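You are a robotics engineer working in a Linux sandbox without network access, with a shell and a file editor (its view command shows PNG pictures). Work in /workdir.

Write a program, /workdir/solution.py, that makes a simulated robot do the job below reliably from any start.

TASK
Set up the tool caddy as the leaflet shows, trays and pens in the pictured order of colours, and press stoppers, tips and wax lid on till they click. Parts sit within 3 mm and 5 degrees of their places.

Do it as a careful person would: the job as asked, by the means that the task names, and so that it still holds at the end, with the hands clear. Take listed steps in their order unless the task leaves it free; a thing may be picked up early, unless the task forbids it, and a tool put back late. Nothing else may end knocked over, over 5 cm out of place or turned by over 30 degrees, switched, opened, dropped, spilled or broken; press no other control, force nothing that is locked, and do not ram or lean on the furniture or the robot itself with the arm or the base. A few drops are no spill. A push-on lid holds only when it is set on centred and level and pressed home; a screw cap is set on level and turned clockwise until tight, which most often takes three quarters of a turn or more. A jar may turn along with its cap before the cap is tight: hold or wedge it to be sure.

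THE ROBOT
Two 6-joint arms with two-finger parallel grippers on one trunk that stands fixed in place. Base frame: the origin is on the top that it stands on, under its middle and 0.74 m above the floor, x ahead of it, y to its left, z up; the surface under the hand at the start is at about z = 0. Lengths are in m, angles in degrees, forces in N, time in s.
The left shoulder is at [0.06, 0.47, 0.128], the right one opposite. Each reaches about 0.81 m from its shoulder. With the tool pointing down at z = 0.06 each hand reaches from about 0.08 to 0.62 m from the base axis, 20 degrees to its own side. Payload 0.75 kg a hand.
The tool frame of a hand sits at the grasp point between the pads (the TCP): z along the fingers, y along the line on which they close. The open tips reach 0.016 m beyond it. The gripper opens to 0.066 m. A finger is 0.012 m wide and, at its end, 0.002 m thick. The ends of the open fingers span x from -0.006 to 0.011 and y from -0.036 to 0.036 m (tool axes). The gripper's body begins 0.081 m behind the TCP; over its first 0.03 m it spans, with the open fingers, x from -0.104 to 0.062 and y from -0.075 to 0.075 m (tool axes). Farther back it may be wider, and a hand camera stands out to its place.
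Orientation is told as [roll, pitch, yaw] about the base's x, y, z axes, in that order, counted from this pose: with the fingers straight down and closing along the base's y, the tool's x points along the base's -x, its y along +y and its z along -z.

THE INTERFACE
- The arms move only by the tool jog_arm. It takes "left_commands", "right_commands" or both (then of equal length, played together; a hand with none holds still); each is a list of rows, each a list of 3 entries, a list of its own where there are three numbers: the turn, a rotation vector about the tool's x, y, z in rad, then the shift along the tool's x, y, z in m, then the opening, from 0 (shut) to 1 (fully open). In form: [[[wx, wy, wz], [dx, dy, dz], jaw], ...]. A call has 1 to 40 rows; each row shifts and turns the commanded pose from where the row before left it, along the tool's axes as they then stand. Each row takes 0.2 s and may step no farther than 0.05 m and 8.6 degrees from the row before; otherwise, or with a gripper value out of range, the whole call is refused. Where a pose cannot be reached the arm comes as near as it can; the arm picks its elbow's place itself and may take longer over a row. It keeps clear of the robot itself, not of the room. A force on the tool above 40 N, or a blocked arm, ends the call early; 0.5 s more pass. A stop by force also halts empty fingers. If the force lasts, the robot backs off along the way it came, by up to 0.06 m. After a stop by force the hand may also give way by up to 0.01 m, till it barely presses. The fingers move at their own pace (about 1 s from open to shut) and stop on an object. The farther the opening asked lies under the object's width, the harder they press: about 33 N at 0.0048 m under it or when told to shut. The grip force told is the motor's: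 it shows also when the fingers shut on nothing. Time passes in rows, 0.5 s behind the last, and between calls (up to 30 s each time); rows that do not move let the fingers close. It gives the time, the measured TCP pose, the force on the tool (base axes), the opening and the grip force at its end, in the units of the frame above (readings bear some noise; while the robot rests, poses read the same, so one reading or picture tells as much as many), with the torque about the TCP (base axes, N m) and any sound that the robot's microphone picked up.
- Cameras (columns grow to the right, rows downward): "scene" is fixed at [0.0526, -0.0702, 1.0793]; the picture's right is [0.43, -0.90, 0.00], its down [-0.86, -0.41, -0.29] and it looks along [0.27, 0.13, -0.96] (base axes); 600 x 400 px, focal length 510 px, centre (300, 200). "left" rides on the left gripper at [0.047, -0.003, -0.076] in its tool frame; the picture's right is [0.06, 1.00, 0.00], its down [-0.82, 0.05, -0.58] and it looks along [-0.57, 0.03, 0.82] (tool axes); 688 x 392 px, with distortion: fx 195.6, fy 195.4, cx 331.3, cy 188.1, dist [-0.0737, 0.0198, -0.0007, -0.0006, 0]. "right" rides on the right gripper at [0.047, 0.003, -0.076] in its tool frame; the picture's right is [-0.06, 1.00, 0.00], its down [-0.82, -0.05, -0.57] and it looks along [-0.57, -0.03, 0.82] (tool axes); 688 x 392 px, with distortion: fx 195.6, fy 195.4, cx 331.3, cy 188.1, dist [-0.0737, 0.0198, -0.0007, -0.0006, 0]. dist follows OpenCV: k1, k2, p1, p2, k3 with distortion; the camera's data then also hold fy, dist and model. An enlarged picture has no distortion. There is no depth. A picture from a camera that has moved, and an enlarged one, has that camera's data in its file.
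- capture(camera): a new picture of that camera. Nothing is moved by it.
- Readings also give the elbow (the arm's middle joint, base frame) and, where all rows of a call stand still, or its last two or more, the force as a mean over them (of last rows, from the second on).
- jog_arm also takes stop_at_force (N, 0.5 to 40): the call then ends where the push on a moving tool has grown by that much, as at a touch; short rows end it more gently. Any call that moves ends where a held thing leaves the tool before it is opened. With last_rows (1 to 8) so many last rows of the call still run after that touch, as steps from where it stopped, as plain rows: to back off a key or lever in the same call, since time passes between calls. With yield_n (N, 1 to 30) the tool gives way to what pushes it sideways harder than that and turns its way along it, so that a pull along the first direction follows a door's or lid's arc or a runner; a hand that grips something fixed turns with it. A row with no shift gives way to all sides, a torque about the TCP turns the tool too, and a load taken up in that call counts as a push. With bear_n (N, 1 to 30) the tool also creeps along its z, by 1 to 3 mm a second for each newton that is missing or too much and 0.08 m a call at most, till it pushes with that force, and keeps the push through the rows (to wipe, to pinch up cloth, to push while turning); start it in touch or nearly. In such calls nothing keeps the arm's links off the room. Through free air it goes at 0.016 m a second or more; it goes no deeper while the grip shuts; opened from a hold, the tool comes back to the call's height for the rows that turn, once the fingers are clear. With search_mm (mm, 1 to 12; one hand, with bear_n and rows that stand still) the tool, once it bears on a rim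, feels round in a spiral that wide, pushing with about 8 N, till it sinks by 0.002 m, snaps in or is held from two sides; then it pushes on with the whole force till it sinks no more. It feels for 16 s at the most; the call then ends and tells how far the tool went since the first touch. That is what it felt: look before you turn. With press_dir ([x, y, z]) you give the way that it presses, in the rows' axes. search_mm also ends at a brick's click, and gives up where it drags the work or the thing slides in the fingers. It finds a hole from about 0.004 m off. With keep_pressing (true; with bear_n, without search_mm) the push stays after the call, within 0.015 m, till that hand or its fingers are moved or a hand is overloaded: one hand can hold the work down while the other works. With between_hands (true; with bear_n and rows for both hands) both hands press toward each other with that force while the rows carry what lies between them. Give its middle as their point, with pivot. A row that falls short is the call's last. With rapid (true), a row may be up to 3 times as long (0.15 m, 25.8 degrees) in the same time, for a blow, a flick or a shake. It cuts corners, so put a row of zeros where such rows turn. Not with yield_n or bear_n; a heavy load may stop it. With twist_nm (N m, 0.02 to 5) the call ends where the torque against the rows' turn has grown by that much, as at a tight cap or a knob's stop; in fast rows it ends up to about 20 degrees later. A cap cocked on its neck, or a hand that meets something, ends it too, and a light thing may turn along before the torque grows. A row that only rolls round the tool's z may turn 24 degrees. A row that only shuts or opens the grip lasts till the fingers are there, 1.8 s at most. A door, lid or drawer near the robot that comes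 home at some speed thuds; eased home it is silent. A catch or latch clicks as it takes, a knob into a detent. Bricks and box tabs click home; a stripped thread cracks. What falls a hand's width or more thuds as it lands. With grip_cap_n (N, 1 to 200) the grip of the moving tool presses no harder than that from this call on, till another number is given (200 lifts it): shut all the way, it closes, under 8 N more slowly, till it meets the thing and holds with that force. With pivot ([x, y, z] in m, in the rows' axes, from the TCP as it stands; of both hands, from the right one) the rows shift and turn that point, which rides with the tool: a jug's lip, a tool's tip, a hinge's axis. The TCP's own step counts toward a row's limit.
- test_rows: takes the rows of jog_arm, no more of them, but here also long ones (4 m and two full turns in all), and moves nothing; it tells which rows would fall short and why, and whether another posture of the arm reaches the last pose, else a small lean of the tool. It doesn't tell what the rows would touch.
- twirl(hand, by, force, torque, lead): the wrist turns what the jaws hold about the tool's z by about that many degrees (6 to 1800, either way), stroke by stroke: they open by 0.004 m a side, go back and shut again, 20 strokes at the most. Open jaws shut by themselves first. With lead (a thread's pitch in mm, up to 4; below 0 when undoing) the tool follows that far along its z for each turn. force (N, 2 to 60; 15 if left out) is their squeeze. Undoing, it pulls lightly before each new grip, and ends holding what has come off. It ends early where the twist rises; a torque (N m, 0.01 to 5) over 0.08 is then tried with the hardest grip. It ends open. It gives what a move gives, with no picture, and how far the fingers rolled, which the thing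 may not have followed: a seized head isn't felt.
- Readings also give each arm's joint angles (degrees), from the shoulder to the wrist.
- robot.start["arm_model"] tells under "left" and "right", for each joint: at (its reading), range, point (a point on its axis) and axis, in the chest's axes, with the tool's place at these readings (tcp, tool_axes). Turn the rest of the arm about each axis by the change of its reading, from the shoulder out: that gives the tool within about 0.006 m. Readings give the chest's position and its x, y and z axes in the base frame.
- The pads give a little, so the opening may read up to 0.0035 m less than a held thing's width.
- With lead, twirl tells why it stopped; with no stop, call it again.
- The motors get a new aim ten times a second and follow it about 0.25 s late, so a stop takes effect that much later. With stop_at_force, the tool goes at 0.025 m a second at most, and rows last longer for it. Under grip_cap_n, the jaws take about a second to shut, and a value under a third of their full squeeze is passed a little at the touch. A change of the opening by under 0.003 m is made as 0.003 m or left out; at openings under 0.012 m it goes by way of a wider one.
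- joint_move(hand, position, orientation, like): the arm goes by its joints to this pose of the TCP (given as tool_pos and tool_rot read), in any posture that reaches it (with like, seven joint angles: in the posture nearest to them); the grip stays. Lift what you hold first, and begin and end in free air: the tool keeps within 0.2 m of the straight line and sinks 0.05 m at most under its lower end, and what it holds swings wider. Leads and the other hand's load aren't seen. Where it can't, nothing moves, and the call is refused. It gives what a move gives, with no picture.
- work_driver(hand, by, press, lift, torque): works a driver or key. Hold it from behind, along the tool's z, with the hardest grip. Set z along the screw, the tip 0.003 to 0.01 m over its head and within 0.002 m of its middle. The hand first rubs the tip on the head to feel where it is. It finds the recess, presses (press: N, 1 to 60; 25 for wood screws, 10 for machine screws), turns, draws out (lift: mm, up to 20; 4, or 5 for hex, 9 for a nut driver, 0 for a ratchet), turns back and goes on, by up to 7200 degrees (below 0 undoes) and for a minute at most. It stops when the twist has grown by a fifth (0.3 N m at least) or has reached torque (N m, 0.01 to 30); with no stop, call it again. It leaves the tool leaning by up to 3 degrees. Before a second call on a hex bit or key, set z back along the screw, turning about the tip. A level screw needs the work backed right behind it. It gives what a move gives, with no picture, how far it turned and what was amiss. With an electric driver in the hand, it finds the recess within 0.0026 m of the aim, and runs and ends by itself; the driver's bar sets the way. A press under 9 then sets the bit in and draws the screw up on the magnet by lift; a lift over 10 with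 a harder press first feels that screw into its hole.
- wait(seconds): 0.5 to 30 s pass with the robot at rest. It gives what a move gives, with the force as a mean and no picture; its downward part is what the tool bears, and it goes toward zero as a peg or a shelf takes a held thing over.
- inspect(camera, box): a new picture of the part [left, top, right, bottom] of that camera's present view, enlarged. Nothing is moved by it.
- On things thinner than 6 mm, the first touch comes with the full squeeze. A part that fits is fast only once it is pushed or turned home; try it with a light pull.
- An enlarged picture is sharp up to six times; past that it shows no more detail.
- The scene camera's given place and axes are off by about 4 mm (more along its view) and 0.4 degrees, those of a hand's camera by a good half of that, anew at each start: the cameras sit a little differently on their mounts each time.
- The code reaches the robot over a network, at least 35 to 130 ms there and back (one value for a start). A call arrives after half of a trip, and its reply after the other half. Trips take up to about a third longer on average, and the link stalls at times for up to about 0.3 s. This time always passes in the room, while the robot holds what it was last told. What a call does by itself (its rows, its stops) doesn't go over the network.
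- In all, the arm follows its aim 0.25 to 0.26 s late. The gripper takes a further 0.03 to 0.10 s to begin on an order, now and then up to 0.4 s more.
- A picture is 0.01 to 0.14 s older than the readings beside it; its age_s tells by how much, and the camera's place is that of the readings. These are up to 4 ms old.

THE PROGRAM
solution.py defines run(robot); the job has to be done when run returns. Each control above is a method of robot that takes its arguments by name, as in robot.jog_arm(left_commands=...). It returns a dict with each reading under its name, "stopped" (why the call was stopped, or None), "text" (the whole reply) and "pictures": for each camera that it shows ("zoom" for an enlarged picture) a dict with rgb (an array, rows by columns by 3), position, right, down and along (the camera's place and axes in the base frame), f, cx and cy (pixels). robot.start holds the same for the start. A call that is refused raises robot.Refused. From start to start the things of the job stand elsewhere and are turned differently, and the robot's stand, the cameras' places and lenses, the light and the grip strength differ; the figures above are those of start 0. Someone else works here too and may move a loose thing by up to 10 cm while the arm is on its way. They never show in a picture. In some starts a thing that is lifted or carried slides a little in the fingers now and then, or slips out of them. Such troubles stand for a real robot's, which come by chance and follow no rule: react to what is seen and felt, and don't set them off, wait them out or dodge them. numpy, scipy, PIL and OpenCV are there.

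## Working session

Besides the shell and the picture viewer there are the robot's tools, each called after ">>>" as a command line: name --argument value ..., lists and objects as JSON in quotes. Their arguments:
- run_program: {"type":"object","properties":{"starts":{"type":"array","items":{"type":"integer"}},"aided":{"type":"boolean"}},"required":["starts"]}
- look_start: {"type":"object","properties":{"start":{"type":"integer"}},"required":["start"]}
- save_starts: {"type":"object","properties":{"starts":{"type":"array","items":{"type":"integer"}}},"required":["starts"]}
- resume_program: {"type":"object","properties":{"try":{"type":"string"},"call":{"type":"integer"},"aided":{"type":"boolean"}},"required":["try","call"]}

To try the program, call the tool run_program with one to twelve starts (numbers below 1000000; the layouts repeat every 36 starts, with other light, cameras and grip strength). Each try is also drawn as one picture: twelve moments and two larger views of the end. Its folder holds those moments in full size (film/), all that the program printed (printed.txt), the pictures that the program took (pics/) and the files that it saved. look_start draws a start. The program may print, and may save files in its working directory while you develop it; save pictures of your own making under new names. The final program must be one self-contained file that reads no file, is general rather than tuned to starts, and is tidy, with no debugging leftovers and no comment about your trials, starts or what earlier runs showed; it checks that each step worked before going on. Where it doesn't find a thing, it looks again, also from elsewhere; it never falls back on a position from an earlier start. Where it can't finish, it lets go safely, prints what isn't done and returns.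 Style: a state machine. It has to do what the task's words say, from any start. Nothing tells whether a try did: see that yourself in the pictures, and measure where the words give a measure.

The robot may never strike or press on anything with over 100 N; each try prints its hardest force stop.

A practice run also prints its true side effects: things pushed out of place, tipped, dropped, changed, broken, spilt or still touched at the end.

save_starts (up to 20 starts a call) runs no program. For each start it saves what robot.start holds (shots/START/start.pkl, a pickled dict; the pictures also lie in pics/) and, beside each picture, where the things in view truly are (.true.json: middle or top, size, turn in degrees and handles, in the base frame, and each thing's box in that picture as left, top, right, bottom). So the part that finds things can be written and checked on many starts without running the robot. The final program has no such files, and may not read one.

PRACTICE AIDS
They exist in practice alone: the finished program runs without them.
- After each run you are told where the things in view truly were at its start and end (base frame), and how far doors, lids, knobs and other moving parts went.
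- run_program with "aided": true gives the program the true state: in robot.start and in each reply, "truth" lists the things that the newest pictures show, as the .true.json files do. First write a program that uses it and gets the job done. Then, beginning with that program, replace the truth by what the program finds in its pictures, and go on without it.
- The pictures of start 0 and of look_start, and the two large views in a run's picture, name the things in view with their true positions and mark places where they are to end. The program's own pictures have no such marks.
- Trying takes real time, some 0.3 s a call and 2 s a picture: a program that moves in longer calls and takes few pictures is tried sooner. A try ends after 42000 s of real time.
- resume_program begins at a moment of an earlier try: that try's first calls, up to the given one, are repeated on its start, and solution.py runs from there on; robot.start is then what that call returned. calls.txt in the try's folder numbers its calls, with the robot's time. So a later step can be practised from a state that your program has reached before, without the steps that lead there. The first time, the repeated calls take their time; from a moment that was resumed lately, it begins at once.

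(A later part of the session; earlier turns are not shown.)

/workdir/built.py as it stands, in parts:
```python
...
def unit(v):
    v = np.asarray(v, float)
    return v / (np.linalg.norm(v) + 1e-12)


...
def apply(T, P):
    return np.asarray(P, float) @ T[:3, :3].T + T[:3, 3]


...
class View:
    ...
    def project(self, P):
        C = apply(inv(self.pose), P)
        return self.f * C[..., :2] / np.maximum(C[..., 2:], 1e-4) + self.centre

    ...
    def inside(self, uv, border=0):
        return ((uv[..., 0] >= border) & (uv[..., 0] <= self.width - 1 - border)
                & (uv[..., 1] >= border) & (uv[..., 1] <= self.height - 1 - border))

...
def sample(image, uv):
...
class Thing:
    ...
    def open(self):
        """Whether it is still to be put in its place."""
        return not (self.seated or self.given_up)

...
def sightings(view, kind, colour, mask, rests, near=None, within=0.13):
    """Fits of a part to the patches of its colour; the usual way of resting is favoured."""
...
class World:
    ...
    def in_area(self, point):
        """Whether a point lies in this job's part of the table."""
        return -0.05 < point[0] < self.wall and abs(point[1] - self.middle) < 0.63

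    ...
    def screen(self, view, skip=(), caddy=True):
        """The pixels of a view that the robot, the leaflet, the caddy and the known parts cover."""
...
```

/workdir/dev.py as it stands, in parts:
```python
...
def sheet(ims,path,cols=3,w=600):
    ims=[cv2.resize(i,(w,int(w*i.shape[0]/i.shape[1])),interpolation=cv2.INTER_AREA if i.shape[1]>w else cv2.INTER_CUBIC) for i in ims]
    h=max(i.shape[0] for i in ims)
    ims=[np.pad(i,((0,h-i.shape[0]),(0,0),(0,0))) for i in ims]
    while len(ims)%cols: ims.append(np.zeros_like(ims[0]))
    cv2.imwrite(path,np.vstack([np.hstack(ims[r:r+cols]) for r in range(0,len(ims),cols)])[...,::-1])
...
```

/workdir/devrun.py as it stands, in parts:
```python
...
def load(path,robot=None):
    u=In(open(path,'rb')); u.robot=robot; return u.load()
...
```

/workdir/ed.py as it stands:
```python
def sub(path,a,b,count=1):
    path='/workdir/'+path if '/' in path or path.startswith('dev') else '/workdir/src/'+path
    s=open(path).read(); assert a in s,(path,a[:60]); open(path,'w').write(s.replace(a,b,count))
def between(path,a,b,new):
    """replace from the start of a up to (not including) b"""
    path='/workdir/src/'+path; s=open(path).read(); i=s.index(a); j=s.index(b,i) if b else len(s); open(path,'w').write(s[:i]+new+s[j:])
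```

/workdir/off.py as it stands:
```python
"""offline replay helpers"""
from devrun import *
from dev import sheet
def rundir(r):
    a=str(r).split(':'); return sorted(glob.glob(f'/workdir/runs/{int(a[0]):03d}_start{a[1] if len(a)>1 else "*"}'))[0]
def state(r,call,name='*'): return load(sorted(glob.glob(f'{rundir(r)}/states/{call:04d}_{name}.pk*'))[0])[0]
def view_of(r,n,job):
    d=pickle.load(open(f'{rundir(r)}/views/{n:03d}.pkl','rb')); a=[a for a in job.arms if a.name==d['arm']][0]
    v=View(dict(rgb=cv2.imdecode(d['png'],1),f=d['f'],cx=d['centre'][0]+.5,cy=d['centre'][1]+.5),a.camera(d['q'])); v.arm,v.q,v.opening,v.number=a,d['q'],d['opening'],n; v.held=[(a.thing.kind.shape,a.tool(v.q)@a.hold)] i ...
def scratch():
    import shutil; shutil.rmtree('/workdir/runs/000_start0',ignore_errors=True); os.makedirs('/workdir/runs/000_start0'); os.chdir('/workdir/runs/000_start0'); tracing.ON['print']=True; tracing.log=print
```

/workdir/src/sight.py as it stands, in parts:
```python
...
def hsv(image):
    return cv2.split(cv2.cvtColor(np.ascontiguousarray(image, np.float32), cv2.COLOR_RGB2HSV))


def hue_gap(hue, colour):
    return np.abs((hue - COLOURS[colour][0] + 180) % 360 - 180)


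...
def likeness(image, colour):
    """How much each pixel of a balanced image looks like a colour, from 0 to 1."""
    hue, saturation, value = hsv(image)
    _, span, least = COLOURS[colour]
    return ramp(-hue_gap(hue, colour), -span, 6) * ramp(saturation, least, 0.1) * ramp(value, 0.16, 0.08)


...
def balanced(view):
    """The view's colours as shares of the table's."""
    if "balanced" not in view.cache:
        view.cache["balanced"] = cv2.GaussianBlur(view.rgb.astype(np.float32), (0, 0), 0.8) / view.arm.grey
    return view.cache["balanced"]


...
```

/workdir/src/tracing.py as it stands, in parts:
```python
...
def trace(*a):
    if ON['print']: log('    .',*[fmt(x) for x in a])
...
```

```bash
cd /workdir && sed -n 1,175p src/sight.py
```

```text
from arm import *

# ------------------------------------------------------------------- seeing

# Hue (degrees), the spread allowed in it, and the least saturation, with the table taken as grey.
COLOURS = {"pink": (-33, 15, 0.25), "wax": (-13, 13, 0.4), "red": (-1, 12, 0.5), "orange": (25, 11, 0.66),
           "wood": (28, 13, 0.3), "yellow": (53, 12, 0.5), "green": (130, 28, 0.3), "teal": (180, 22, 0.3),
           "blue": (227, 20, 0.35), "purple": (270, 22, 0.35)}


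def ramp(x, middle, width):
    return np.clip(0.5 + (x - middle) / width, 0, 1)


def hsv(image):
    return cv2.split(cv2.cvtColor(np.ascontiguousarray(image, np.float32), cv2.COLOR_RGB2HSV))


def hue_gap(hue, colour):
    return np.abs((hue - COLOURS[colour][0] + 180) % 360 - 180)


def background(value, size):
    """The brightness with everything bright that is narrower than size pixels taken out."""
    shrink = max(1.0, size / 15)
    small = cv2.resize(value, None, fx=1 / shrink, fy=1 / shrink, interpolation=cv2.INTER_AREA)
    disc = cv2.getStructuringElement(cv2.MORPH_ELLIPSE, (int(size / shrink) | 1,) * 2)
    return cv2.resize(cv2.morphologyEx(small, cv2.MORPH_OPEN, disc), value.shape[::-1]) + 0.02


def likeness(image, colour):
    """How much each pixel of a balanced image looks like a colour, from 0 to 1."""
    hue, saturation, value = hsv(image)
    _, span, least = COLOURS[colour]
    return ramp(-hue_gap(hue, colour), -span, 6) * ramp(saturation, least, 0.1) * ramp(value, 0.16, 0.08)


def colour_masks(image, colour, widths):
    """Masks of the pixels of a colour; white is what is brighter than its background over these widths."""
    if colour != "white":
        return [likeness(image, colour) > 0.5]
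    _, saturation, value = hsv(image)
    lifts = [value / background(value, width) * (saturation < 0.24) * (value > 0.4) for width in widths]
    return [lift > least for lift in lifts for least in (1.14, 1.35)]


def table_grey(views):
    """The table's colour in one camera: the commonest in its views of the table."""
    pixels = np.vstack([v.rgb[::8, ::8].reshape(-1, 3) for v in views]).astype(np.float32) + 1
    pixels = pixels[pixels.sum(1) > 0.6 * np.median(pixels.sum(1))]
    cast = np.log(pixels[:, [0, 2]] / pixels[:, 1:2])
    middle = np.median(cast, 0)
    for radius in (0.2, 0.15, 0.1, 0.1, 0.07):
        near = np.linalg.norm(cast - middle, axis=1) < radius
        middle = cast[near].mean(0)
    return (np.exp([middle[0], 0, middle[1]]) * np.median(pixels[near, 1])).astype(np.float32)


def balanced(view):
    """The view's colours as shares of the table's."""
    if "balanced" not in view.cache:
        view.cache["balanced"] = cv2.GaussianBlur(view.rgb.astype(np.float32), (0, 0), 0.8) / view.arm.grey
    return view.cache["balanced"]


def finger_mask(view):
    """The pixels that the hand's own fingers cover."""
    if "fingers" not in view.cache:
        tool = view.pose @ inv(view.arm.mount)
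        heights = np.r_[FINGER[:-1, 0], -0.06, -0.08]
        view.cache["fingers"] = cover(view, [apply(tool, finger_corners(view.opening, side, heights[k:k + 2]))
                                             for side in (-1, 1) for k in range(4)], 6)
    return view.cache["fingers"]


def flatten(views, plane, shape, cell, masks=None):
    """The views laid on a plane (x along columns, y along rows): balanced colours and what is seen."""
    columns, rows = (np.arange(n, dtype=np.float32) * cell for n in shape[::-1])
    image, best = np.zeros(shape + (3,), np.float32), np.zeros(shape, np.float32)
    for view, mask in zip(views, masks or [finger_mask(v) for v in views]):
        M = inv(view.pose) @ plane
        H = np.array([[view.f, 0, view.centre[0]], [0, view.f, view.centre[1]], [0, 0, 1]]) @ M[:3, [0, 1, 3]]
        warp = lambda a, how: cv2.warpPerspective(a, H * [cell, cell, 1], shape[::-1], flags=how | cv2.WARP_INVERSE_MAP)
        free = np.pad(1 - mask[1:-1, 1:-1], 1)
        ex, ey, ez = inv(M)[:3, 3]
        ahead = M[2, 0] * columns + M[2, 1] * rows[:, None] + M[2, 3] > 0.02
        steep = ez ** 2 / ((columns - ex) ** 2 + (rows[:, None] - ey) ** 2 + ez ** 2)
        steep = steep * ahead * warp(free, cv2.INTER_NEAREST)
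        better = steep > best
        if better.any():
            image[better], best[better] = warp(balanced(view), cv2.INTER_LINEAR)[better], steep[better]
    return image, best > 0.08


def caddy_guess(views, low, high):
    """The likeliest caddy-sized wooden rectangle that the views show between two corners: its score and pose."""
    cell, size = 0.005, 76
    plane = pose(None, [low[0] - size * cell / 2, low[1] - size * cell / 2, 0.018])
    shape = tuple((np.subtract(high, low)[::-1] / cell).astype(int) + size)
    image, seen = flatten(views, plane, shape, cell)
    wood = (2 * likeness(image, "wood") - 1).astype(np.float32) * seen
    x, y = np.meshgrid(*[(np.arange(size) - size / 2 + 0.5) * cell] * 2)
    angles = np.arange(0, 180, 4) * RAD
    scores = []
    for a in angles:
        beyond = np.maximum(np.abs(x * math.cos(a) + y * math.sin(a)) - CADDY.half[0],
                            np.abs(y * math.cos(a) - x * math.sin(a)) - CADDY.half[1])
        stencil = np.where(beyond < 0, 1.0, -1.0 * (beyond < 0.03)).astype(np.float32)
        scores.append(cv2.matchTemplate(wood, stencil, cv2.TM_CCORR) / np.abs(stencil).sum())
    turn, row, column = np.unravel_index(np.argmax(scores), np.shape(scores))
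    place = np.r_[np.add(low, (np.array([column, row]) - 0.5) * cell), 0]
    return float(scores[turn][row, column]), pose(rz(angles[turn]), place)


def fit_caddy(view, group, guess, doubt, mask):
    """The caddy's pose as one view shows it, from a guess that may be off by doubt (m)."""
    loose = spread(0.03, 6)
    fit = fit_pose([view], group, guess, loose, min(doubt, 0.012), masks=[mask], slide=doubt)
    return fit_pose([view], group, fit.T, loose, 0.004, masks=[mask])


def seek_caddy(view, group, near, mask):
    """The best fit of the caddy anywhere within 0.12 m of a pose."""
    guess = caddy_guess([view], near[:2, 3] - 0.12, near[:2, 3] + 0.12)[1]
    guess = guess @ pose(rz(math.pi * (guess[:3, 0] @ near[:3, 0] < 0)))
    best = Fit(guess)
    for turn in (0, 180, 5, 185, -5, 175):
        best = best_fit([best, fit_caddy(view, group, guess @ pose(rz(turn * RAD)), 0.025, mask)])
        if best.score > 0.8:
            break
    return best


class Calibration:
    """Finds the arms' errors, and the caddy's place, from the caddy's pose in their cameras."""

    def __init__(self, arms):
        self.arms, self.sightings, self.places = arms, [], []

    def begin(self, T):
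        """Starts a new place of the caddy."""
        self.places.append(self.standing(T))

    @staticmethod
    def standing(T):
        return pose(rz(heading(T[:3, 0])), T[:3, 3] * [1, 1, 0])

    @property
    def caddy(self):
        return self.places[-1]

    def moved(self, view, fit):
        """Whether a fit shows the caddy farther from its place than the arm's errors explain."""
        known = sum(s[0] is view.arm for s in self.sightings)
        return gap(fit.T, self.caddy)[0] > (0.07, 0.04, 0.02, 0.012)[min(known, 3)]

    def add(self, view, fit):
        doubt = np.linalg.inv(fit.information + spread(0.03, 6))
        self.sightings.append((view.arm, view.q, inv(view.pose) @ fit.T, doubt, len(self.places) - 1))
        for _ in range(3 if len(self.sightings) < 12 else 1):
            self.improve()

    def improve(self):
        size = len(Arm.SPREAD)
        prior = 1 / np.r_[Arm.SPREAD, Arm.SPREAD, np.full(3 * len(self.places), 1.0)] ** 2
        H = np.diag(prior)
        g = -prior * np.r_[self.arms[0].errors, self.arms[1].errors, np.zeros(3 * len(self.places))]
        for arm, q, seen, doubt, number in self.sightings:
            caddy, camera = self.places[number], arm.camera(q)
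            axes, points, _ = arm.chain.frames(q + arm.zeros)
            turns = np.vstack([np.eye(3), axes @ arm.stand[:3, :3].T, camera[:3, :3].T])
            about = np.vstack([apply(arm.stand, [arm.chain.shoulder] * 3 + list(points)), [camera[:3, 3]] * 3])
            swing = np.c_[np.cross(turns, caddy[:3, 3] - about), turns]
            motions = np.vstack([np.eye(3, 6), swing[:9], np.c_[camera[:3, :3].T, np.zeros((3, 3))], swing[9:]])
            into = np.kron(np.eye(2), caddy[:3, :3].T)
```

```bash
cd /workdir && cat > t39.py <<'E'
from off import *
r=sys.argv[1]
job=load(sorted(glob.glob(rundir(r)+'/states/*_read_leaflet.pkl'))[0])[0]
P=np.array(eval(sys.argv[2])); ims=[]
for v in job.views:
    uv=v.project(P)
    if v.inside(uv,0) and apply(inv(v.pose),P)[2]>0:
        mask=job.world.screen(v)
        fits=sightings(v,PEN,'orange',mask,PEN.rests[:1])
        print(v.number,v.arm.name,uv.round(),'masked',mask[int(uv[1]),int(uv[0])],[(round(f.merit,2),round(f.score,2),(apply(f.T,PEN.middle)*1000).round()) for f in fits])
        im=v.rgb.copy(); im[mask>0]//=2; ims.append(im)
        m=colour_mask(v,'orange') if 'colour_mask' in globals() else None
        if m is not None: ims.append(np.dstack([m*255]*3).astype(np.uint8))
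sheet(ims,2,'v/a.png') if 0 else cv2.imwrite('v/a.png',np.vstack([np.hstack(ims[i:i+2]) if i+1<len(ims) else np.hstack([ims[i],ims[i]*0]) for i in range(0,len(ims),2)])[...,::-1])
E
python t39.py 40:1082 "[0.235,-0.267,0.019]"; python t39.py 40:1341 "[0.268,-0.303,0.019]"
```

```text
17 right [321. 240.] masked 0 []
17 right [432. 235.] masked 0 []
```

```bash
cd /workdir && sed -n 205,300p src/sight.py
```

```text
PENS_DRAWN = [[(u + j, v + k) for j in range(-4, 5) for k in range(-4, 5)]
              for u, v in ((90, 225), (106, 230), (122, 235))]


def on_sheet(uv):
    return level((np.asarray(uv, float) * MM - [SHEET[0] / 2, SHEET[1]]) * [1, -1], 0)


def sheet_picture(views, T, cell, border):
    """The views laid on the leaflet's plane, the right way up, with a border (mm) round the sheet."""
    plane = T @ pose(rx(math.pi), on_sheet([-np.asarray(border)])[0])
    shape = tuple(((SHEET + 2 * MM * np.asarray(border)) / cell).astype(int)[::-1])
    return flatten(views, plane, shape, cell)


def ink_contrast(image, seen, cell):
    """Darkness against the surroundings, so that shadows don't count."""
    seen = seen.astype(np.float32)
    dark = -np.log(image.mean(2) + 0.05) * seen
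    blur = lambda a: cv2.GaussianBlur(a, (0, 0), 0.03 / cell)
    return np.clip(dark - blur(dark) / (blur(seen) + 1e-3), -0.4, 0.6) * seen


def ink_stencil(cell):
    fine = np.zeros((297, 420), np.float32)
    for darkness, corners in INK:
        cv2.fillConvexPoly(fine, np.array(corners), darkness)
    stencil = cv2.resize(fine, None, fx=MM / cell, fy=MM / cell, interpolation=cv2.INTER_AREA)
    return stencil - cv2.GaussianBlur(stencil, (0, 0), 0.03 / cell)


def match_sheet(views, T, cell, border):
    """Slides the leaflet's print over the plane of T: the correlation and the pose at the best place."""
    stencil = ink_stencil(cell)
    contrast = ink_contrast(*sheet_picture(views, T, cell, border), cell)
    power = cv2.matchTemplate(contrast ** 2, np.ones_like(stencil), cv2.TM_CCORR) + 0.004 * stencil.size
    _, score, _, place = cv2.minMaxLoc(cv2.matchTemplate(contrast, stencil, cv2.TM_CCORR) / np.sqrt(power))
    slide = np.array(place) * cell - np.asarray(border) * MM
    return score / np.linalg.norm(stencil), T @ pose(None, [slide[0], -slide[1], 0])


def find_leaflet(views):
    """The leaflet's pose and how well its print matches."""
    standing = lambda x, y, turn: pose(rz(turn) @ SHEET_LEAN, [x, y, 0.004])
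    tries = [match_sheet(views, standing(x, 0.05, turn * RAD), 0.006, (550, 12))
             for x in np.arange(0.3, 0.72, 0.03) for turn in range(-24, 25, 8)]
    score, T = max(tries, key=lambda t: t[0])
    for step, turn in ((0.016, 4), (0.008, 2), (0.004, 1)):
        x, y, now = T[0, 3], T[1, 3], heading(-T[:3, 2])
        tries = [match_sheet(views, standing(x + i * step, y, now + j * turn * RAD), 0.003, (30, 3))
                 for i in (-1, 0, 1) for j in (-1, 0, 1)]
        score, T = max(tries, key=lambda t: t[0])
    return T, score


def find_wall(views, masks, behind, middle):
    """The x of the wall's foot: where the table's colour ends, somewhere beyond behind; None if it doesn't show."""
    cell = 0.003
    image, seen = flatten(views, pose(None, [behind, middle - 0.6, 0]), (400, 70), cell, masks)
    tint = (image[..., 0] - image[..., 2]) / (image.sum(2) + 0.05)
    steps = (np.clip(np.abs(tint[:, 4:] - tint[:, :-4]), 0, 0.04) * (seen[:, 4:] & seen[:, :-4])).sum(0)
    trace("wall", steps.max(), np.median(steps), 1000 * (behind + (steps.argmax() + 2) * cell))
    return behind + (steps.argmax() + 2) * cell if steps.max() > 0.5 + 2 * np.median(steps) else None


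def read_order(view, leaflet, kind, drawn):
    """The colours in which one view shows a row of drawn parts, and the least certainty among them."""
    T = match_sheet([view], leaflet, 0.002, (12, 12))[1]
    image, seen = sheet_picture([view], T, MM, (0, 0))
    if not all(seen[int(v), int(u)] for spots in drawn for u, v in spots):
        return None, 0.0
    image = image / np.percentile(image[seen], 70, axis=0)
    hue, saturation, _ = (a[0] for a in hsv([[sample(image, np.array(spots)).mean(0) for spots in drawn]]))
    table = {colour: ramp(-saturation, -0.18, 0.1) if colour == "white" else
             ramp(-hue_gap(hue, colour), -35, 30) * ramp(saturation, 0.03, 0.04) for colour in kind.colours}
    order = max(itertools.permutations(kind.colours), key=lambda o: sum(table[c][k] for k, c in enumerate(o)))
    return list(order), min(table[c][k] for k, c in enumerate(order))


# ---------------------------------------------------------- finding a part

def outline(view, kind, T):
    return cv2.convexHull(view.project(apply(T, kind.face)).astype(np.float32))[:, 0]


def patches(view, kind, colour, mask):
    """The patches of a part's colour: a window's corner, the patch and the free pixels in it, and its centre."""
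    scale = view.pixels_per_m(view.on_level([view.width / 2, view.height / 2], 0))
    (a, b, c), boxes = np.sort(2 * kind.half), []
    for pixels in colour_masks(balanced(view), colour, (0.01 * scale, 1.6 * b * scale)):
        square = np.ones((int(0.004 * scale) | 1,) * 2, np.uint8)
        joined = cv2.morphologyEx((pixels & (mask == 0)).astype(np.uint8), cv2.MORPH_CLOSE, square)
        for contour in cv2.findContours(joined, cv2.RETR_EXTERNAL, cv2.CHAIN_APPROX_SIMPLE)[0]:
            hull = cv2.convexHull(contour)[:, 0]
            box = np.array([hull.min(0), hull.max(0)])
            size = view.pixels_per_m(view.on_level(box.mean(0), a / 2))
```

View /workdir/v/a.png

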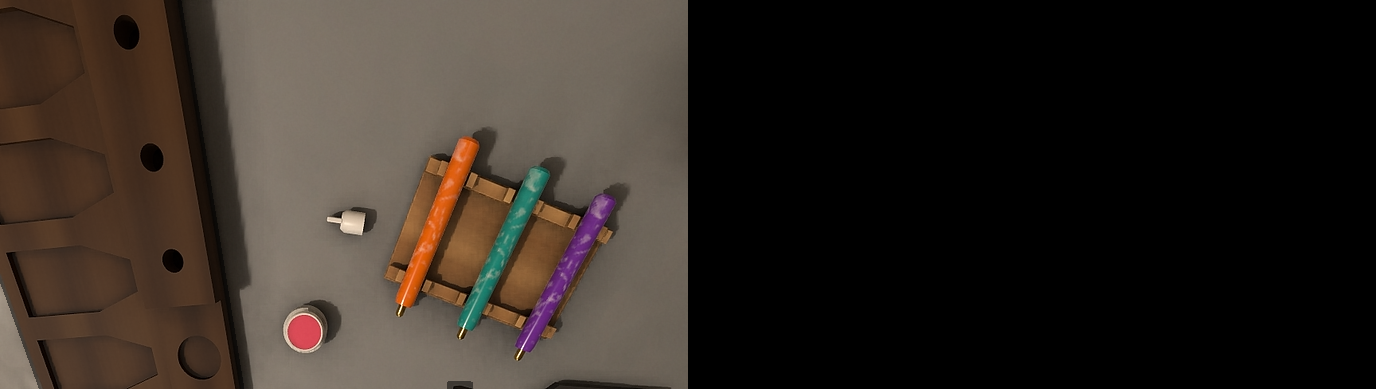

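```bash
cd /workdir && sed -n 300,401p src/sight.py; cat > t40.py <<'E'
from off import *
ims=[]
for r,P in (('40:1082',[0.235,-0.267,0.019]),('40:1341',[0.268,-0.303,0.019])):
    job=load(sorted(glob.glob(rundir(r)+'/states/*_read_leaflet.pkl'))[0])[0]
    v=[v for v in job.views if v.number==17][0]; u=v.project(np.array(P)).astype(int); W=np.s_[max(0,u[1]-130):u[1]+130,u[0]-110:u[0]+110]
    b=balanced(v); h,s,val=hsv(b); print(v.arm.grey)
    g=lambda a:np.dstack([np.clip(a*255,0,255)]*3).astype(np.uint8)
    ims.append(np.hstack([v.rgb[W],g(likeness(b,'orange'))[W],g((s-0.4)/0.6)[W],g(h/60)[W],g(val/2.5)[W],g(b[...,0]-b[...,1])[W]]))
cv2.imwrite('v/a.png',np.vstack(ims)[...,::-1])
E
python t40.py
```

```text
            size = view.pixels_per_m(view.on_level(box.mean(0), a / 2))
            if (0.2 * a * b < cv2.contourArea(hull) / size ** 2 < 2.5 * b * c and size > 500
                    and all(np.abs(box - other).max() > 0.1 * b * size for other in boxes)):
                boxes.append(box)
                low, high = np.maximum(box[0] - int(0.6 * c * size), 0), box[1] + int(0.6 * c * size)
                free = mask[low[1]:high[1], low[0]:high[0]] == 0
                yield low, cv2.fillConvexPoly(np.zeros(free.shape, np.uint8), hull - low, 1) * free, free, box.mean(0)


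def overlap(view, kind, T, low, patch, free):
    """Slides a part's outline over a patch: the share that they have in common, and the pose there."""
    corners = outline(view, kind, T)
    shrink = min(1.0, 40 / np.ptp(corners, axis=0).max())
    origin = corners.min(0) - 1 / shrink
    stencil = np.zeros(tuple((np.ptp(corners, axis=0) * shrink + 3).astype(int)[::-1]), np.uint8)
    cv2.fillConvexPoly(stencil, np.round((corners - origin) * shrink * 16).astype(np.int32), 1, shift=4)
    stencil = stencil.astype(np.float32)
    small = lambda a: cv2.resize(a.astype(np.float32), None, fx=shrink, fy=shrink, interpolation=cv2.INTER_AREA)
    patch, free = np.pad(small(patch), 22), np.pad(small(free), 22)
    common = cv2.matchTemplate(patch, stencil, cv2.TM_CCORR)
    shown = cv2.matchTemplate(free, stencil, cv2.TM_CCORR)
    share = common / (patch.sum() + 0.7 * shown + 0.3 * stencil.sum() - common)
    _, best, _, place = cv2.minMaxLoc(share)
    middle = apply(T, kind.face.mean(0))
    moved = view.on_level(view.project(middle) + (np.array(place) - 22) / shrink + low - origin, middle[2])
    return best, shifted(T, moved - middle)


def fit_resting(view, kind, T, reach, mask, blockers=(), height=0.0004):
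    """Fits a part that rests at about the height and tilt of T."""
    prior = freed(spread([0.01, 0.01, height], [0.5, 0.5, 15], pose(T[:3, :3].T, kind.middle)), 12 * (kind is TIP))
    fit = fit_pose([view], kind.group, T, prior, reach, blockers, [mask])
    if 0.55 < fit.score < 0.88:
        fit = best_fit([fit, fit_pose([view], kind.group, fit.T, prior, 0.001, blockers, [mask], 0.004)])
    return fit


def blade_turn(view, T):
    """How far the blade of an upright tip is turned from T: the direction in which its long edges are sharpest."""
    u, v = np.meshgrid(np.linspace(-4, 4, 33), np.linspace(-2.2, 2.2, 45))
    top, image = np.stack([u, v, np.full_like(u, 25.5)], -1) * MM, view.smooth(0.8)[..., 0]
    across = lambda turn: sample(image, view.project(apply(T @ pose(rz(turn)), top))).mean(1)
    return max(np.arange(-90, 90, 0.25) * RAD, key=lambda turn: (np.diff(across(turn)) ** 2).sum())


def on_its_ground(view, kind, T):
    """How well what is seen round a part agrees with its height, from 0 to 1: bare table, or the pens' rest."""
    if kind is PEN:
        across = 0.012 * unit(np.cross(T[:3, 2], Z))
        beside = [apply(T, z * Z) + side * across for z in np.linspace(0.02, 0.085, 12) for side in (-1, 1)]
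        wood = min(1.0, 2 * likeness(sample(balanced(view), view.project(beside)[None]), "wood").mean())
        return wood if T[2, 3] > PEN_REST_FLOOR else 1 - wood
    corners = cv2.convexHull(view.project(apply(T, kind.hull)).astype(np.float32))[:, 0]
    out = corners - corners.mean(0)
    ring = corners + out / np.linalg.norm(out, axis=1, keepdims=True) * 0.006 * view.pixels_per_m(T[:3, 3])
    return float((hsv(sample(balanced(view), ring[None]))[1] < 0.25).mean())


def outline_guesses(view, kind, rest, patch):
    """The poses in one way of resting whose outlines cover a patch best, each with the share covered."""
    (R, floor, headings), (*window, centre) = rest, patch
    middle = view.on_level(centre, apply(kind.resting(R, np.zeros(3), floor), kind.middle)[2])
    tries = [overlap(view, kind, kind.resting(rz(a * RAD) @ R, middle, floor), *window) for a in headings]
    found = []
    for share, T in sorted(tries, key=lambda t: -t[0]):
        unlike = (gap(kind.nearest(T, other), other)[1] > 25 * RAD for _, other in found)
        if share > 0.45 and len(found) < 4 and all(unlike):
            about = pose(None, apply(T, kind.middle))
            for turn in (4, -4, 2, -2) if kind.half.max() > 0.03 else ():
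                turned = about @ pose(rz(turn * RAD)) @ inv(about) @ T
                share, T = max((share, T), overlap(view, kind, turned, *window), key=lambda t: t[0])
            found.append((share, T))
    return found


def judged(view, kind, fit, share, mask):
    """The best of a fit and its twins, with a merit of up to 2.3 and its lead over the next best way to lie."""
    twins = [fit] + [fit_resting(view, kind, fit.T @ twin, 0.002, mask) for twin in kind.twins]
    fit = best_fit(twins)
    others = [f.score for f in twins if gap(kind.nearest(f.T, fit.T), fit.T)[1] > 40 * RAD]
    fit.lead = fit.score - max(others, default=0)
    fit.merit = fit.score + share + 0.3 * on_its_ground(view, kind, fit.T)
    return fit


def sightings(view, kind, colour, mask, rests, near=None, within=0.13):
    """Fits of a part to the patches of its colour; the usual way of resting is favoured."""
    found = []
    for patch in patches(view, kind, colour, mask):
        if near is not None and np.linalg.norm((view.on_level(patch[-1], near[2]) - near)[:2]) > within:
            continue
        guesses = [(share, T, 0.1 * (rest is kind.rests[0]))
                   for rest in rests for share, T in outline_guesses(view, kind, rest, patch)]
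        if kind is PEN:
            guesses = [(share, T, 0.1) for share, T, _ in guesses if on_its_ground(view, kind, T) > 0.4]
        most = max((share for share, _, _ in guesses), default=0)
        fits = [(fit_resting(view, kind, T, 0.003, mask), share, usual)
                for share, T, usual in guesses if share > most - 0.15 - usual]
        if fits:
            fit, share, usual = max(fits, key=lambda f: f[0].score + 0.5 * f[1] + f[2])
            found.append(judged(view, kind, fit, share + usual - 0.1, mask))
    return found
[89.4651 86.     78.3449]
[113.8461 104.      92.1059]
```

View /workdir/v/a.png

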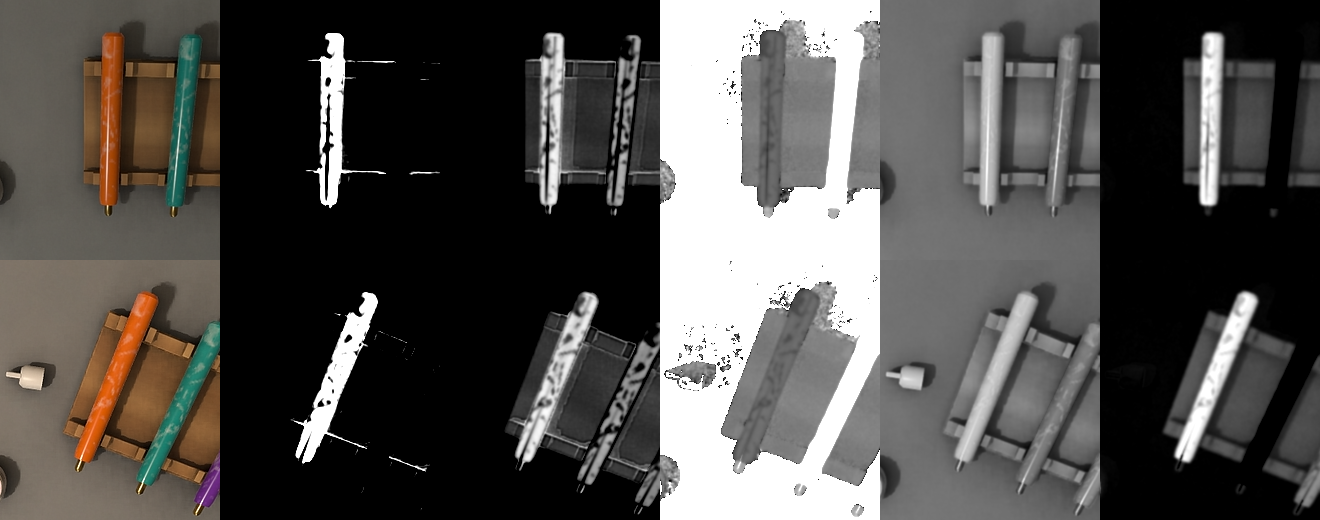

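```bash
cd /workdir && ls runs/*/states/*_read_leaflet.pkl | wc -l; python - <<'E'
import glob,re,collections
M=collections.defaultdict(list)
for f in sorted(glob.glob('runs/0[234]*/trace.txt')):
    t=open(f).read().split('] choose')[0]
    for k,m in re.findall(r'found ([a-z ]+?) ([\d.]+) \[',t): M[k].append((float(m),f[5:-10]))
for k,v in M.items():
    v.sort(); print(k,len(v),[ (a,b) if a<1.85 else a for a,b in v[:7]],v[len(v)//2][0])
E
```

```text
55
tray green 55 [2.05, 2.07, 2.11, 2.13, 2.14, 2.14, 2.15] 2.18
tray pink 55 [2.02, 2.08, 2.09, 2.09, 2.1, 2.11, 2.12] 2.18
tray blue 55 [2.07, 2.08, 2.09, 2.09, 2.09, 2.09, 2.09] 2.16
stopper yellow 220 [1.97, 1.98, 1.98, 1.99, 2.01, 2.04, 2.04] 2.13
wax pot wax 55 [2.05, 2.07, 2.07, 2.07, 2.08, 2.1, 2.1] 2.15
lid red 55 [2.01, 2.02, 2.02, 2.04, 2.05, 2.05, 2.06] 2.1
pen purple 55 [2.0, 2.05, 2.07, 2.08, 2.08, 2.08, 2.08] 2.14
pen orange 55 [(1.58, '040_start1341'), (1.66, '040_start1082'), 1.88, 1.9, 1.9, 1.91, 1.92] 2.06
pen teal 55 [2.01, 2.03, 2.05, 2.08, 2.08, 2.09, 2.09] 2.13
tray white 55 [2.01, 2.08, 2.09, 2.11, 2.11, 2.12, 2.12] 2.17
tip white 162 [1.94, 1.99, 2.0, 2.02, 2.03, 2.03, 2.03] 2.13
```

```bash
cd /workdir && cat > t41.py <<'E'
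from off import *
out=[]
for d in sorted(glob.glob('/workdir/runs/0[234]*')):
    f=glob.glob(d+'/states/*_read_leaflet.pkl'); g=sorted(glob.glob(d+'/states/*_choose.pkl'))
    if not f or not g: continue
    try: job=load(f[0])[0]; j2=load(g[-1] if d.endswith(('1082','1341')) else g[0])[0]
    except Exception as e: print(d,e); continue
    T=[t for t in j2.world.things if t.kind is PEN and t.colour=='orange'][0].T
    side=unit(np.cross(T[:3,2],Z))
    pen=np.array([apply(T,z*Z)+s*side for z in np.linspace(.005,.098,40) for s in np.linspace(-.005,.005,7)])
    wood=np.array([apply(T,z*Z)+s*side-0.008*Z for z in np.linspace(.014,.09,40) for s in (-.016,-.014,-.012,.012,.014,.016)])
    for v in job.views:
        if v.inside(v.project(pen),2).all() and not sample(job.world.screen(v),v.project(pen)).any():
            b=balanced(v); p,w=sample(b,v.project(pen)),sample(b,v.project(wood))
            w=w[hsv(w[None])[1][0]>0.3]
            F=lambda x:np.c_[hsv(x[None])[0][0],hsv(x[None])[1][0],x[:,0],(x[:,0]-x[:,1])/x[:,0],x[:,0]-x[:,1]]
            out.append((d[-12:],np.percentile(F(p),[10,50,90],axis=0),np.percentile(F(w),[10,50,95],axis=0)))
print(len(out))
for k,n in enumerate(['hue','sat','R','(R-G)/R','R-G']):
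    for i,name in ((1,'pen'),(2,'wood')):
        A=np.array([o[i][:,k] for o in out]); print(n,name,'low',np.percentile(A[:,0],[0,50,100]),'mid',np.percentile(A[:,1],[0,50,100]),'high',np.percentile(A[:,2],[0,50,100]))
E
python t41.py
```

```text
50
hue pen low [16.586  20.3382 24.3368] mid [21.1896 23.592  26.4101] high [ 24.3351  25.4711 208.9595]
hue wood low [18.2174 27.436  28.1028] mid [24.6217 28.9906 29.6069] high [30.3721 31.2122 32.3104]
sat pen low [0.0238 0.6158 0.7074] mid [0.7071 0.8333 0.8994] high [0.9057 0.9405 0.9792]
sat wood low [0.4209 0.4763 0.577 ] mid [0.4728 0.5092 0.6532] high [0.503  0.5655 0.9433]
R pen low [0.941  1.3492 1.5665] mid [1.4817 1.7531 2.0391] high [1.555  1.9219 2.1465]
R wood low [0.4514 0.5687 0.7663] mid [0.7373 0.9784 1.5226] high [1.1439 1.3316 1.8867]
(R-G)/R pen low [0.0085 0.4014 0.4598] mid [0.4239 0.504  0.5388] high [0.5254 0.5459 0.5754]
(R-G)/R wood low [0.2209 0.2399 0.2827] mid [0.2404 0.2622 0.3972] high [0.2667 0.2965 0.5471]
R-G pen low [0.0082 0.6595 0.8418] mid [0.654  0.8398 0.9848] high [0.7464 0.9457 1.0817]
R-G wood low [0.1226 0.1585 0.2247] mid [0.2046 0.2495 0.5459] high [0.2816 0.3308 0.8768]
```

```bash
cd /workdir && cat > e1.py <<'E'
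from ed import *
sub('sight.py','''    """Masks of the pixels of a colour; white is what is brighter than its background over these widths."""
    if colour != "white":
        return [likeness(image, colour) > 0.5]
    _, saturation, value = hsv(image)
''','''    """Masks of the pixels of a colour; white is what is brighter than its background over these widths.

    Shaded wood can be as saturated as orange, but it has less red over its green.
    """
    hue, saturation, value = hsv(image)
    if colour == "orange":
        red_over_green = image[..., 0] - image[..., 1]
        return [(hue_gap(hue, colour) < 14) & (red_over_green > 0.13 + 0.26 * value), likeness(image, colour) > 0.5]
    if colour != "white":
        return [likeness(image, colour) > 0.5]
''')
E
python e1.py; cat > t42.py <<'E'
from off import *
import sight
orig=sight.colour_masks
for d in sorted(glob.glob('/workdir/runs/0[234]*'))[int(sys.argv[1])::2]:
    f=glob.glob(d+'/states/*_read_leaflet.pkl'); g=sorted(glob.glob(d+'/states/*_choose.pkl'))
    if not f or not g: continue
    job=load(f[0])[0]; j2=load(g[-1] if d.endswith(('1082','1341')) else g[0])[0]
    m=[t for t in j2.world.things if t.kind is PEN and t.colour=='orange'][0].middle; res=[]
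    masks=[job.world.screen(v) for v in job.views]
    for k in (0,1):
        sight.colour_masks=lambda *a:[orig(*a)[k]]
        fits=[x for v,mask in zip(job.views,masks) for x in sightings(v,PEN,'orange',mask,PEN.rests[:1])]
        near=lambda x:np.linalg.norm(apply(x.T,PEN.middle)-m)<0.02
        res+=[max([x.merit for x in fits if near(x)],default=0),max([x.merit for x in fits if not near(x)],default=0)]
    print(d[-9:],*['%.2f'%r for r in res],end=' | ',flush=True)
E
(python t42.py 0 > a.txt & python t42.py 1 > b.txt; wait); cat a.txt b.txt
```

```text
0_start29 2.11 0.00 2.09 1.53 | 30_start4 2.18 0.00 2.07 1.74 | 30_start6 2.16 0.00 2.13 1.54 | 1_start11 2.12 0.00 2.12 0.00 | 1_start14 2.10 0.00 2.15 1.68 | 1_start16 2.16 0.00 1.93 1.89 | 1_start18 2.13 0.00 1.91 1.27 | 1_start20 2.14 0.00 2.05 0.00 | 31_start9 2.15 0.00 1.96 1.60 | 2_start21 2.13 0.00 2.10 0.00 | 2_start23 2.11 2.16 1.97 1.94 | 2_start25 2.15 0.00 2.11 1.50 | 2_start27 2.13 0.00 2.13 1.60 | 2_start30 2.17 0.00 2.10 1.88 | 2_start32 2.14 0.00 2.14 0.00 | 33_start1 2.16 0.00 1.97 1.73 | 3_start26 2.09 0.00 2.06 1.65 | 3_start34 2.14 0.00 2.07 0.00 | 3_start39 2.15 0.00 1.98 1.52 | 3_start41 2.14 1.52 1.90 0.00 | 33_start7 2.08 0.00 2.04 1.73 | _start129 2.13 0.00 2.00 0.00 | _start220 2.17 0.00 2.10 1.71 | _start234 2.16 0.00 2.04 1.60 | _start249 2.17 0.00 2.09 0.00 | start1341 2.17 0.00 0.00 1.58 | 0_start13 2.13 0.00 2.12 1.56 | 30_start3 2.16 0.00 2.09 1.26 | 30_start5 2.17 0.00 1.90 0.00 | 1_start10 2.16 0.00 2.05 1.26 | 1_start12 2.16 0.00 2.08 1.65 | 1_start15 2.13 0.00 2.02 1.85 | 1_start17 2.09 0.00 2.10 1.32 | 1_start19 2.11 0.00 2.13 1.67 | 31_start8 2.13 0.00 1.88 1.66 | 2_start18 2.14 0.00 1.98 1.33 | 2_start22 2.11 0.00 2.10 0.00 | 2_start24 2.16 0.00 2.10 0.00 | 2_start26 2.07 0.00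 2.06 1.61 | 2_start28 2.17 0.00 1.92 1.76 | 2_start31 2.13 0.00 2.06 1.73 | 33_start0 2.16 0.00 2.09 1.77 | 33_start2 2.15 0.00 2.11 0.00 | 3_start33 2.16 0.00 2.01 1.75 | 3_start35 2.04 0.00 1.92 1.59 | 3_start40 2.16 0.00 2.06 1.57 | 3_start42 2.17 0.00 2.12 1.82 | _start108 2.13 0.00 2.10 1.50 | _start122 2.15 0.00 2.14 1.35 | _start217 2.17 0.00 2.05 1.93 | _start229 2.13 0.00 2.04 1.80 | _start246 2.14 0.00 2.02 1.66 | start1082 2.15 0.00 1.63 1.66 | start1415 2.13 0.00 2.08 0.00 | 
```

```bash
cd /workdir && cat > e1.py <<'E'
from ed import *
sub('sight.py','''        red_over_green = image[..., 0] - image[..., 1]
        return [(hue_gap(hue, colour) < 14) & (red_over_green > 0.13 + 0.26 * value), likeness(image, colour) > 0.5]
''','''        return [(hue_gap(hue, colour) < 14) & (image[..., 0] - image[..., 1] > 0.13 + 0.26 * value)]
''')
E
python e1.py; cat > t43.py <<'E'
from off import *
for d in sorted(glob.glob('/workdir/runs/0[234]*'))[int(sys.argv[1])::2]:
    f=glob.glob(d+'/states/*_read_leaflet.pkl'); g=sorted(glob.glob(d+'/states/*_choose.pkl'))
    if not f or not g: continue
    job=load(f[0])[0]; j2=load(g[0])[0]; w=job.world; res=[]
    if d.endswith(('1082','1341')):
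        [t for t in j2.world.things if t.kind is PEN and t.colour=='orange'][0].T=[t for t in load(g[-1])[0].world.things if t.kind is PEN and t.colour=='orange'][0].T
    w.things=[t for t in j2.world.things if t.T is not None]
    for kind,colour in dict.fromkeys((t.kind,t.colour) for t in w.things):
        own=[t for t in w.things if (t.kind,t.colour)==(kind,colour)]
        skip=own if colour=='white' else w.things
        fits=[x for v in job.views for x in sightings(v,kind,colour,w.screen(v,skip),kind.rests[:1])]
        for x in fits: x.m=apply(x.T,kind.middle)
        false=[x for x in fits if w.in_area(x.m) and all(np.linalg.norm(x.m-t.middle)>0.02 for t in own) and x.merit>1.55]
        for x in sorted(false,key=lambda x:-x.merit)[:1]: res.append(f'{colour} {kind.name} {x.merit:.2f} {(x.m[:2]*1000).round()} d{min(np.linalg.norm(x.m-t.middle) for t in own)*1000:.0f}')
    if res: print(d[-12:],*res,sep=' | ',flush=True)
E
(python t43.py 0 > a.txt & python t43.py 1 > b.txt; wait); cat a.txt b.txt
```

```text
Traceback (most recent call last):
  File "/workdir/t43.py", line 14, in <module>
    false=[x for x in fits if w.in_area(x.m) and all(np.linalg.norm(x.m-t.middle)>0.02 for t in own) and x.merit>1.55]
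                              ~~~~~~~~~^^^^^
  File "/workdir/src/world.py", line 83, in in_area
    return -0.05 < point[0] < self.wall and abs(point[1] - self.middle) < 0.63
                              ^^^^^^^^^
AttributeError: 'World' object has no attribute 'wall'
Traceback (most recent call last):
  File "/workdir/t43.py", line 14, in <module>
    false=[x for x in fits if w.in_area(x.m) and all(np.linalg.norm(x.m-t.middle)>0.02 for t in own) and x.merit>1.55]
                              ~~~~~~~~~^^^^^
  File "/workdir/src/world.py", line 83, in in_area
    return -0.05 < point[0] < self.wall and abs(point[1] - self.middle) < 0.63
                              ^^^^^^^^^
AttributeError: 'World' object has no attribute 'wall'
```

```bash
cd /workdir && sed -i "s/w=job.world; res=\[\]/w=job.world; res=[]; w.wall=getattr(w,'wall',0.7)/" t43.py; (python t43.py 0 > a.txt & python t43.py 1 > b.txt; wait); cat a.txt b.txt
```

```text
Still running in the background as job /tmp/bash_jobs.1000/64c5ebecb70c (pid 11155).
```

```bash
cd /workdir && ls runs/039_start1415/pics | wc -l; ls runs/039_start1415/pics | grep png | tr '\n' ' ' | cut -c1-2500; echo; sed -n 430,520p runs/039_start1415/calls.txt | awk '{printf "%s:%s:%s ",$1,$2,substr($4,1,3)}'; ls runs/039_start1415/film
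```

```text
390
000_left.png 000_right.png 000_scene.png 005_zoom.png 006_zoom.png 007_zoom.png 009_zoom.png 010_zoom.png 011_zoom.png 013_zoom.png 014_zoom.png 015_zoom.png 018_zoom.png 019_zoom.png 020_zoom.png 025_zoom.png 026_zoom.png 027_zoom.png 029_zoom.png 030_zoom.png 031_zoom.png 033_zoom.png 034_zoom.png 035_zoom.png 038_zoom.png 039_zoom.png 040_zoom.png 042_zoom.png 045_zoom.png 048_zoom.png 050_zoom.png 055_zoom.png 057_zoom.png 060_zoom.png 063_zoom.png 065_zoom.png 068_zoom.png 070_zoom.png 073_zoom.png 077_zoom.png 080_zoom.png 082_zoom.png 085_zoom.png 087_zoom.png 090_zoom.png 093_zoom.png 097_zoom.png 102_zoom.png 105_zoom.png 106_zoom.png 107_zoom.png 124_zoom.png 126_zoom.png 128_zoom.png 139_zoom.png 142_zoom.png 143_zoom.png 144_zoom.png 157_zoom.png 159_zoom.png 161_zoom.png 167_zoom.png 171_zoom.png 172_zoom.png 173_zoom.png 186_zoom.png 188_zoom.png 190_zoom.png 196_zoom.png 199_zoom.png 200_zoom.png 201_zoom.png 215_zoom.png 217_zoom.png 219_zoom.png 224_zoom.png 227_zoom.png 228_zoom.png 229_zoom.png 245_zoom.png 247_zoom.png 249_zoom.png 256_zoom.png 259_zoom.png 260_zoom.png 261_zoom.png 273_zoom.png 276_zoom.png 278_zoom.png 285_zoom.png 287_zoom.png 297_zoom.png 299_zoom.png 306_zoom.png 309_zoom.png 310_zoom.png 311_zoom.png 326_zoom.png 329_zoom.png 331_zoom.png 336_zoom.png 338_zoom.png 339_zoom.png 340_zoom.png 356_zoom.png 358_zoom.png 361_zoom.png 364_zoom.png 366_zoom.png 368_zoom.png 370_zoom.png 375_zoom.png 377_zoom.png 378_zoom.png 379_zoom.png 394_zoom.png 396_zoom.png 399_zoom.png 407_zoom.png 409_zoom.png 410_zoom.png 411_zoom.png 425_zoom.png 427_zoom.png 430_zoom.png 441_zoom.png 443_zoom.png 453_zoom.png 456_zoom.png 463_zoom.png 465_zoom.png 466_zoom.png 467_zoom.png 479_zoom.png 481_zoom.png 484_zoom.png 497_zoom.png 498_zoom.png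 500_zoom.png 501_zoom.png 505_zoom.png 506_zoom.png 507_zoom.png 508_zoom.png 509_zoom.png 510_zoom.png 511_zoom.png 512_zoom.png 513_zoom.png 519_zoom.png 522_zoom.png 529_zoom.png 531_zoom.png 532_zoom.png 533_zoom.png 543_zoom.png 546_zoom.png 548_zoom.png 555_zoom.png 557_zoom.png 558_zoom.png 559_zoom.png 574_zoom.png 576_zoom.png 579_zoom.png 582_zoom.png 590_zoom.png 592_zoom.png 593_zoom.png 594_zoom.png 610_zoom.png 613_zoom.png 616_zoom.png 618_zoom.png 620_zoom.png 622_zoom.png 624_zoom.png 626_zoom.png 628_zoom.png 630_zoom.png 632_zoom.png 634_zoom.png 637_zoom.png 639_zoom.png 641_zoom.png 644_zoom.png 646_zoom.png 648_zoom.png 650_zoom.png 653_zoom.png 655_zoom.png 657_zoom.png 65

430:711.3:jog 431:712.9:jog 432:713.8:jog 433:714.9:jog 434:716.9:jog 435:721.1:jog 436:721.2:ins 437:724.6:jog 438:724.7:ins 439:731.9:jog 440:732.0:ins 441:733.4:jog 442:734.6:jog 443:736.0:jog 444:737.4:jog 445:738.8:jog 446:740.2:jog 447:741.6:jog 448:743.0:jog 449:744.3:jog 450:745.7:jog 451:746.7:jog 452:748.3:jog 453:748.4:ins 454:749.5:ins 455:759.3:jog 456:759.4:ins 457:760.5:ins 458:770.3:jog 459:773.3:jog 460:773.4:ins 461:774.4:ins 462:776.5:ins 463:778.7:ins 464:781.0:ins 465:783.1:ins 466:785.2:ins 467:787.4:ins 468:789.5:ins 469:800.3:jog 470:801.7:jog 471:803.1:jog 472:804.7:jog 473:809.1:jog 474:809.1:ins 475:817.0:jog 476:817.1:ins 477:818.5:jog 478:819.9:jog 479:821.2:jog 480:822.6:jog 481:823.7:jog 482:825.3:jog 483:825.4:ins 484:830.4:jog 485:830.5:ins 486:830.8:ins 487:830.9:ins 488:832.3:jog 489:833.5:jog 490:834.7:jog 491:836.8:jog 492:838.4:jog 493:839.4:jog 494:840.3:jog 495:842.3:jog 496:847.2:jog 497:847.3:ins 498:851.1:jog 499:853.5:jog 500:853.5:ins 501:858.5:jog 502:858.5:ins 503:859.9:jog 504:861.1:jog 505:862.5:jog 506:863.7:jog 507:865.3:jog 508:865.4:ins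 509:872.5:jog 510:872.6:ins 511:872.9:ins 512:873.0:ins 513:874.4:jog 514:875.7:jog 515:877.1:jog 516:878.5:jog 517:879.7:jog 518:881.3:jog 519:882.9:jog 520:884.3:jog 00_0s.png
01_27s.png
02_71s.png
03_103s.png
04_190s.png
05_235s.png
06_333s.png
07_419s.png
08_582s.png
09_732s.png
10_960s.png
11_1071s.png
```

```bash
cd /workdir && cat > pv.py <<'E'
# pv.py RUNDIR n... : montage of the program's own pictures
import sys,cv2,json,numpy as np
d=sys.argv[1]; ims=[]
for n in sys.argv[2:]:
    im=cv2.imread(f'runs/{d}/pics/{int(n):03d}_zoom.png'); j=json.load(open(f'runs/{d}/pics/{int(n):03d}_zoom.json'))
    im=cv2.resize(im,(460,262)); cv2.putText(im,f"{n} {np.round(np.array(j['position'])*1000)}",(4,16),0,0.5,(0,255,255),1); ims.append(im)
while len(ims)%3: ims.append(ims[0]*0)
cv2.imwrite('v/a.png',np.vstack([np.hstack(ims[i:i+3]) for i in range(0,len(ims),3)]))
E
python pv.py 039_start1415 479 481 484 497 498 500 501 505 506 513 519 522
```

```text
(no output)
```

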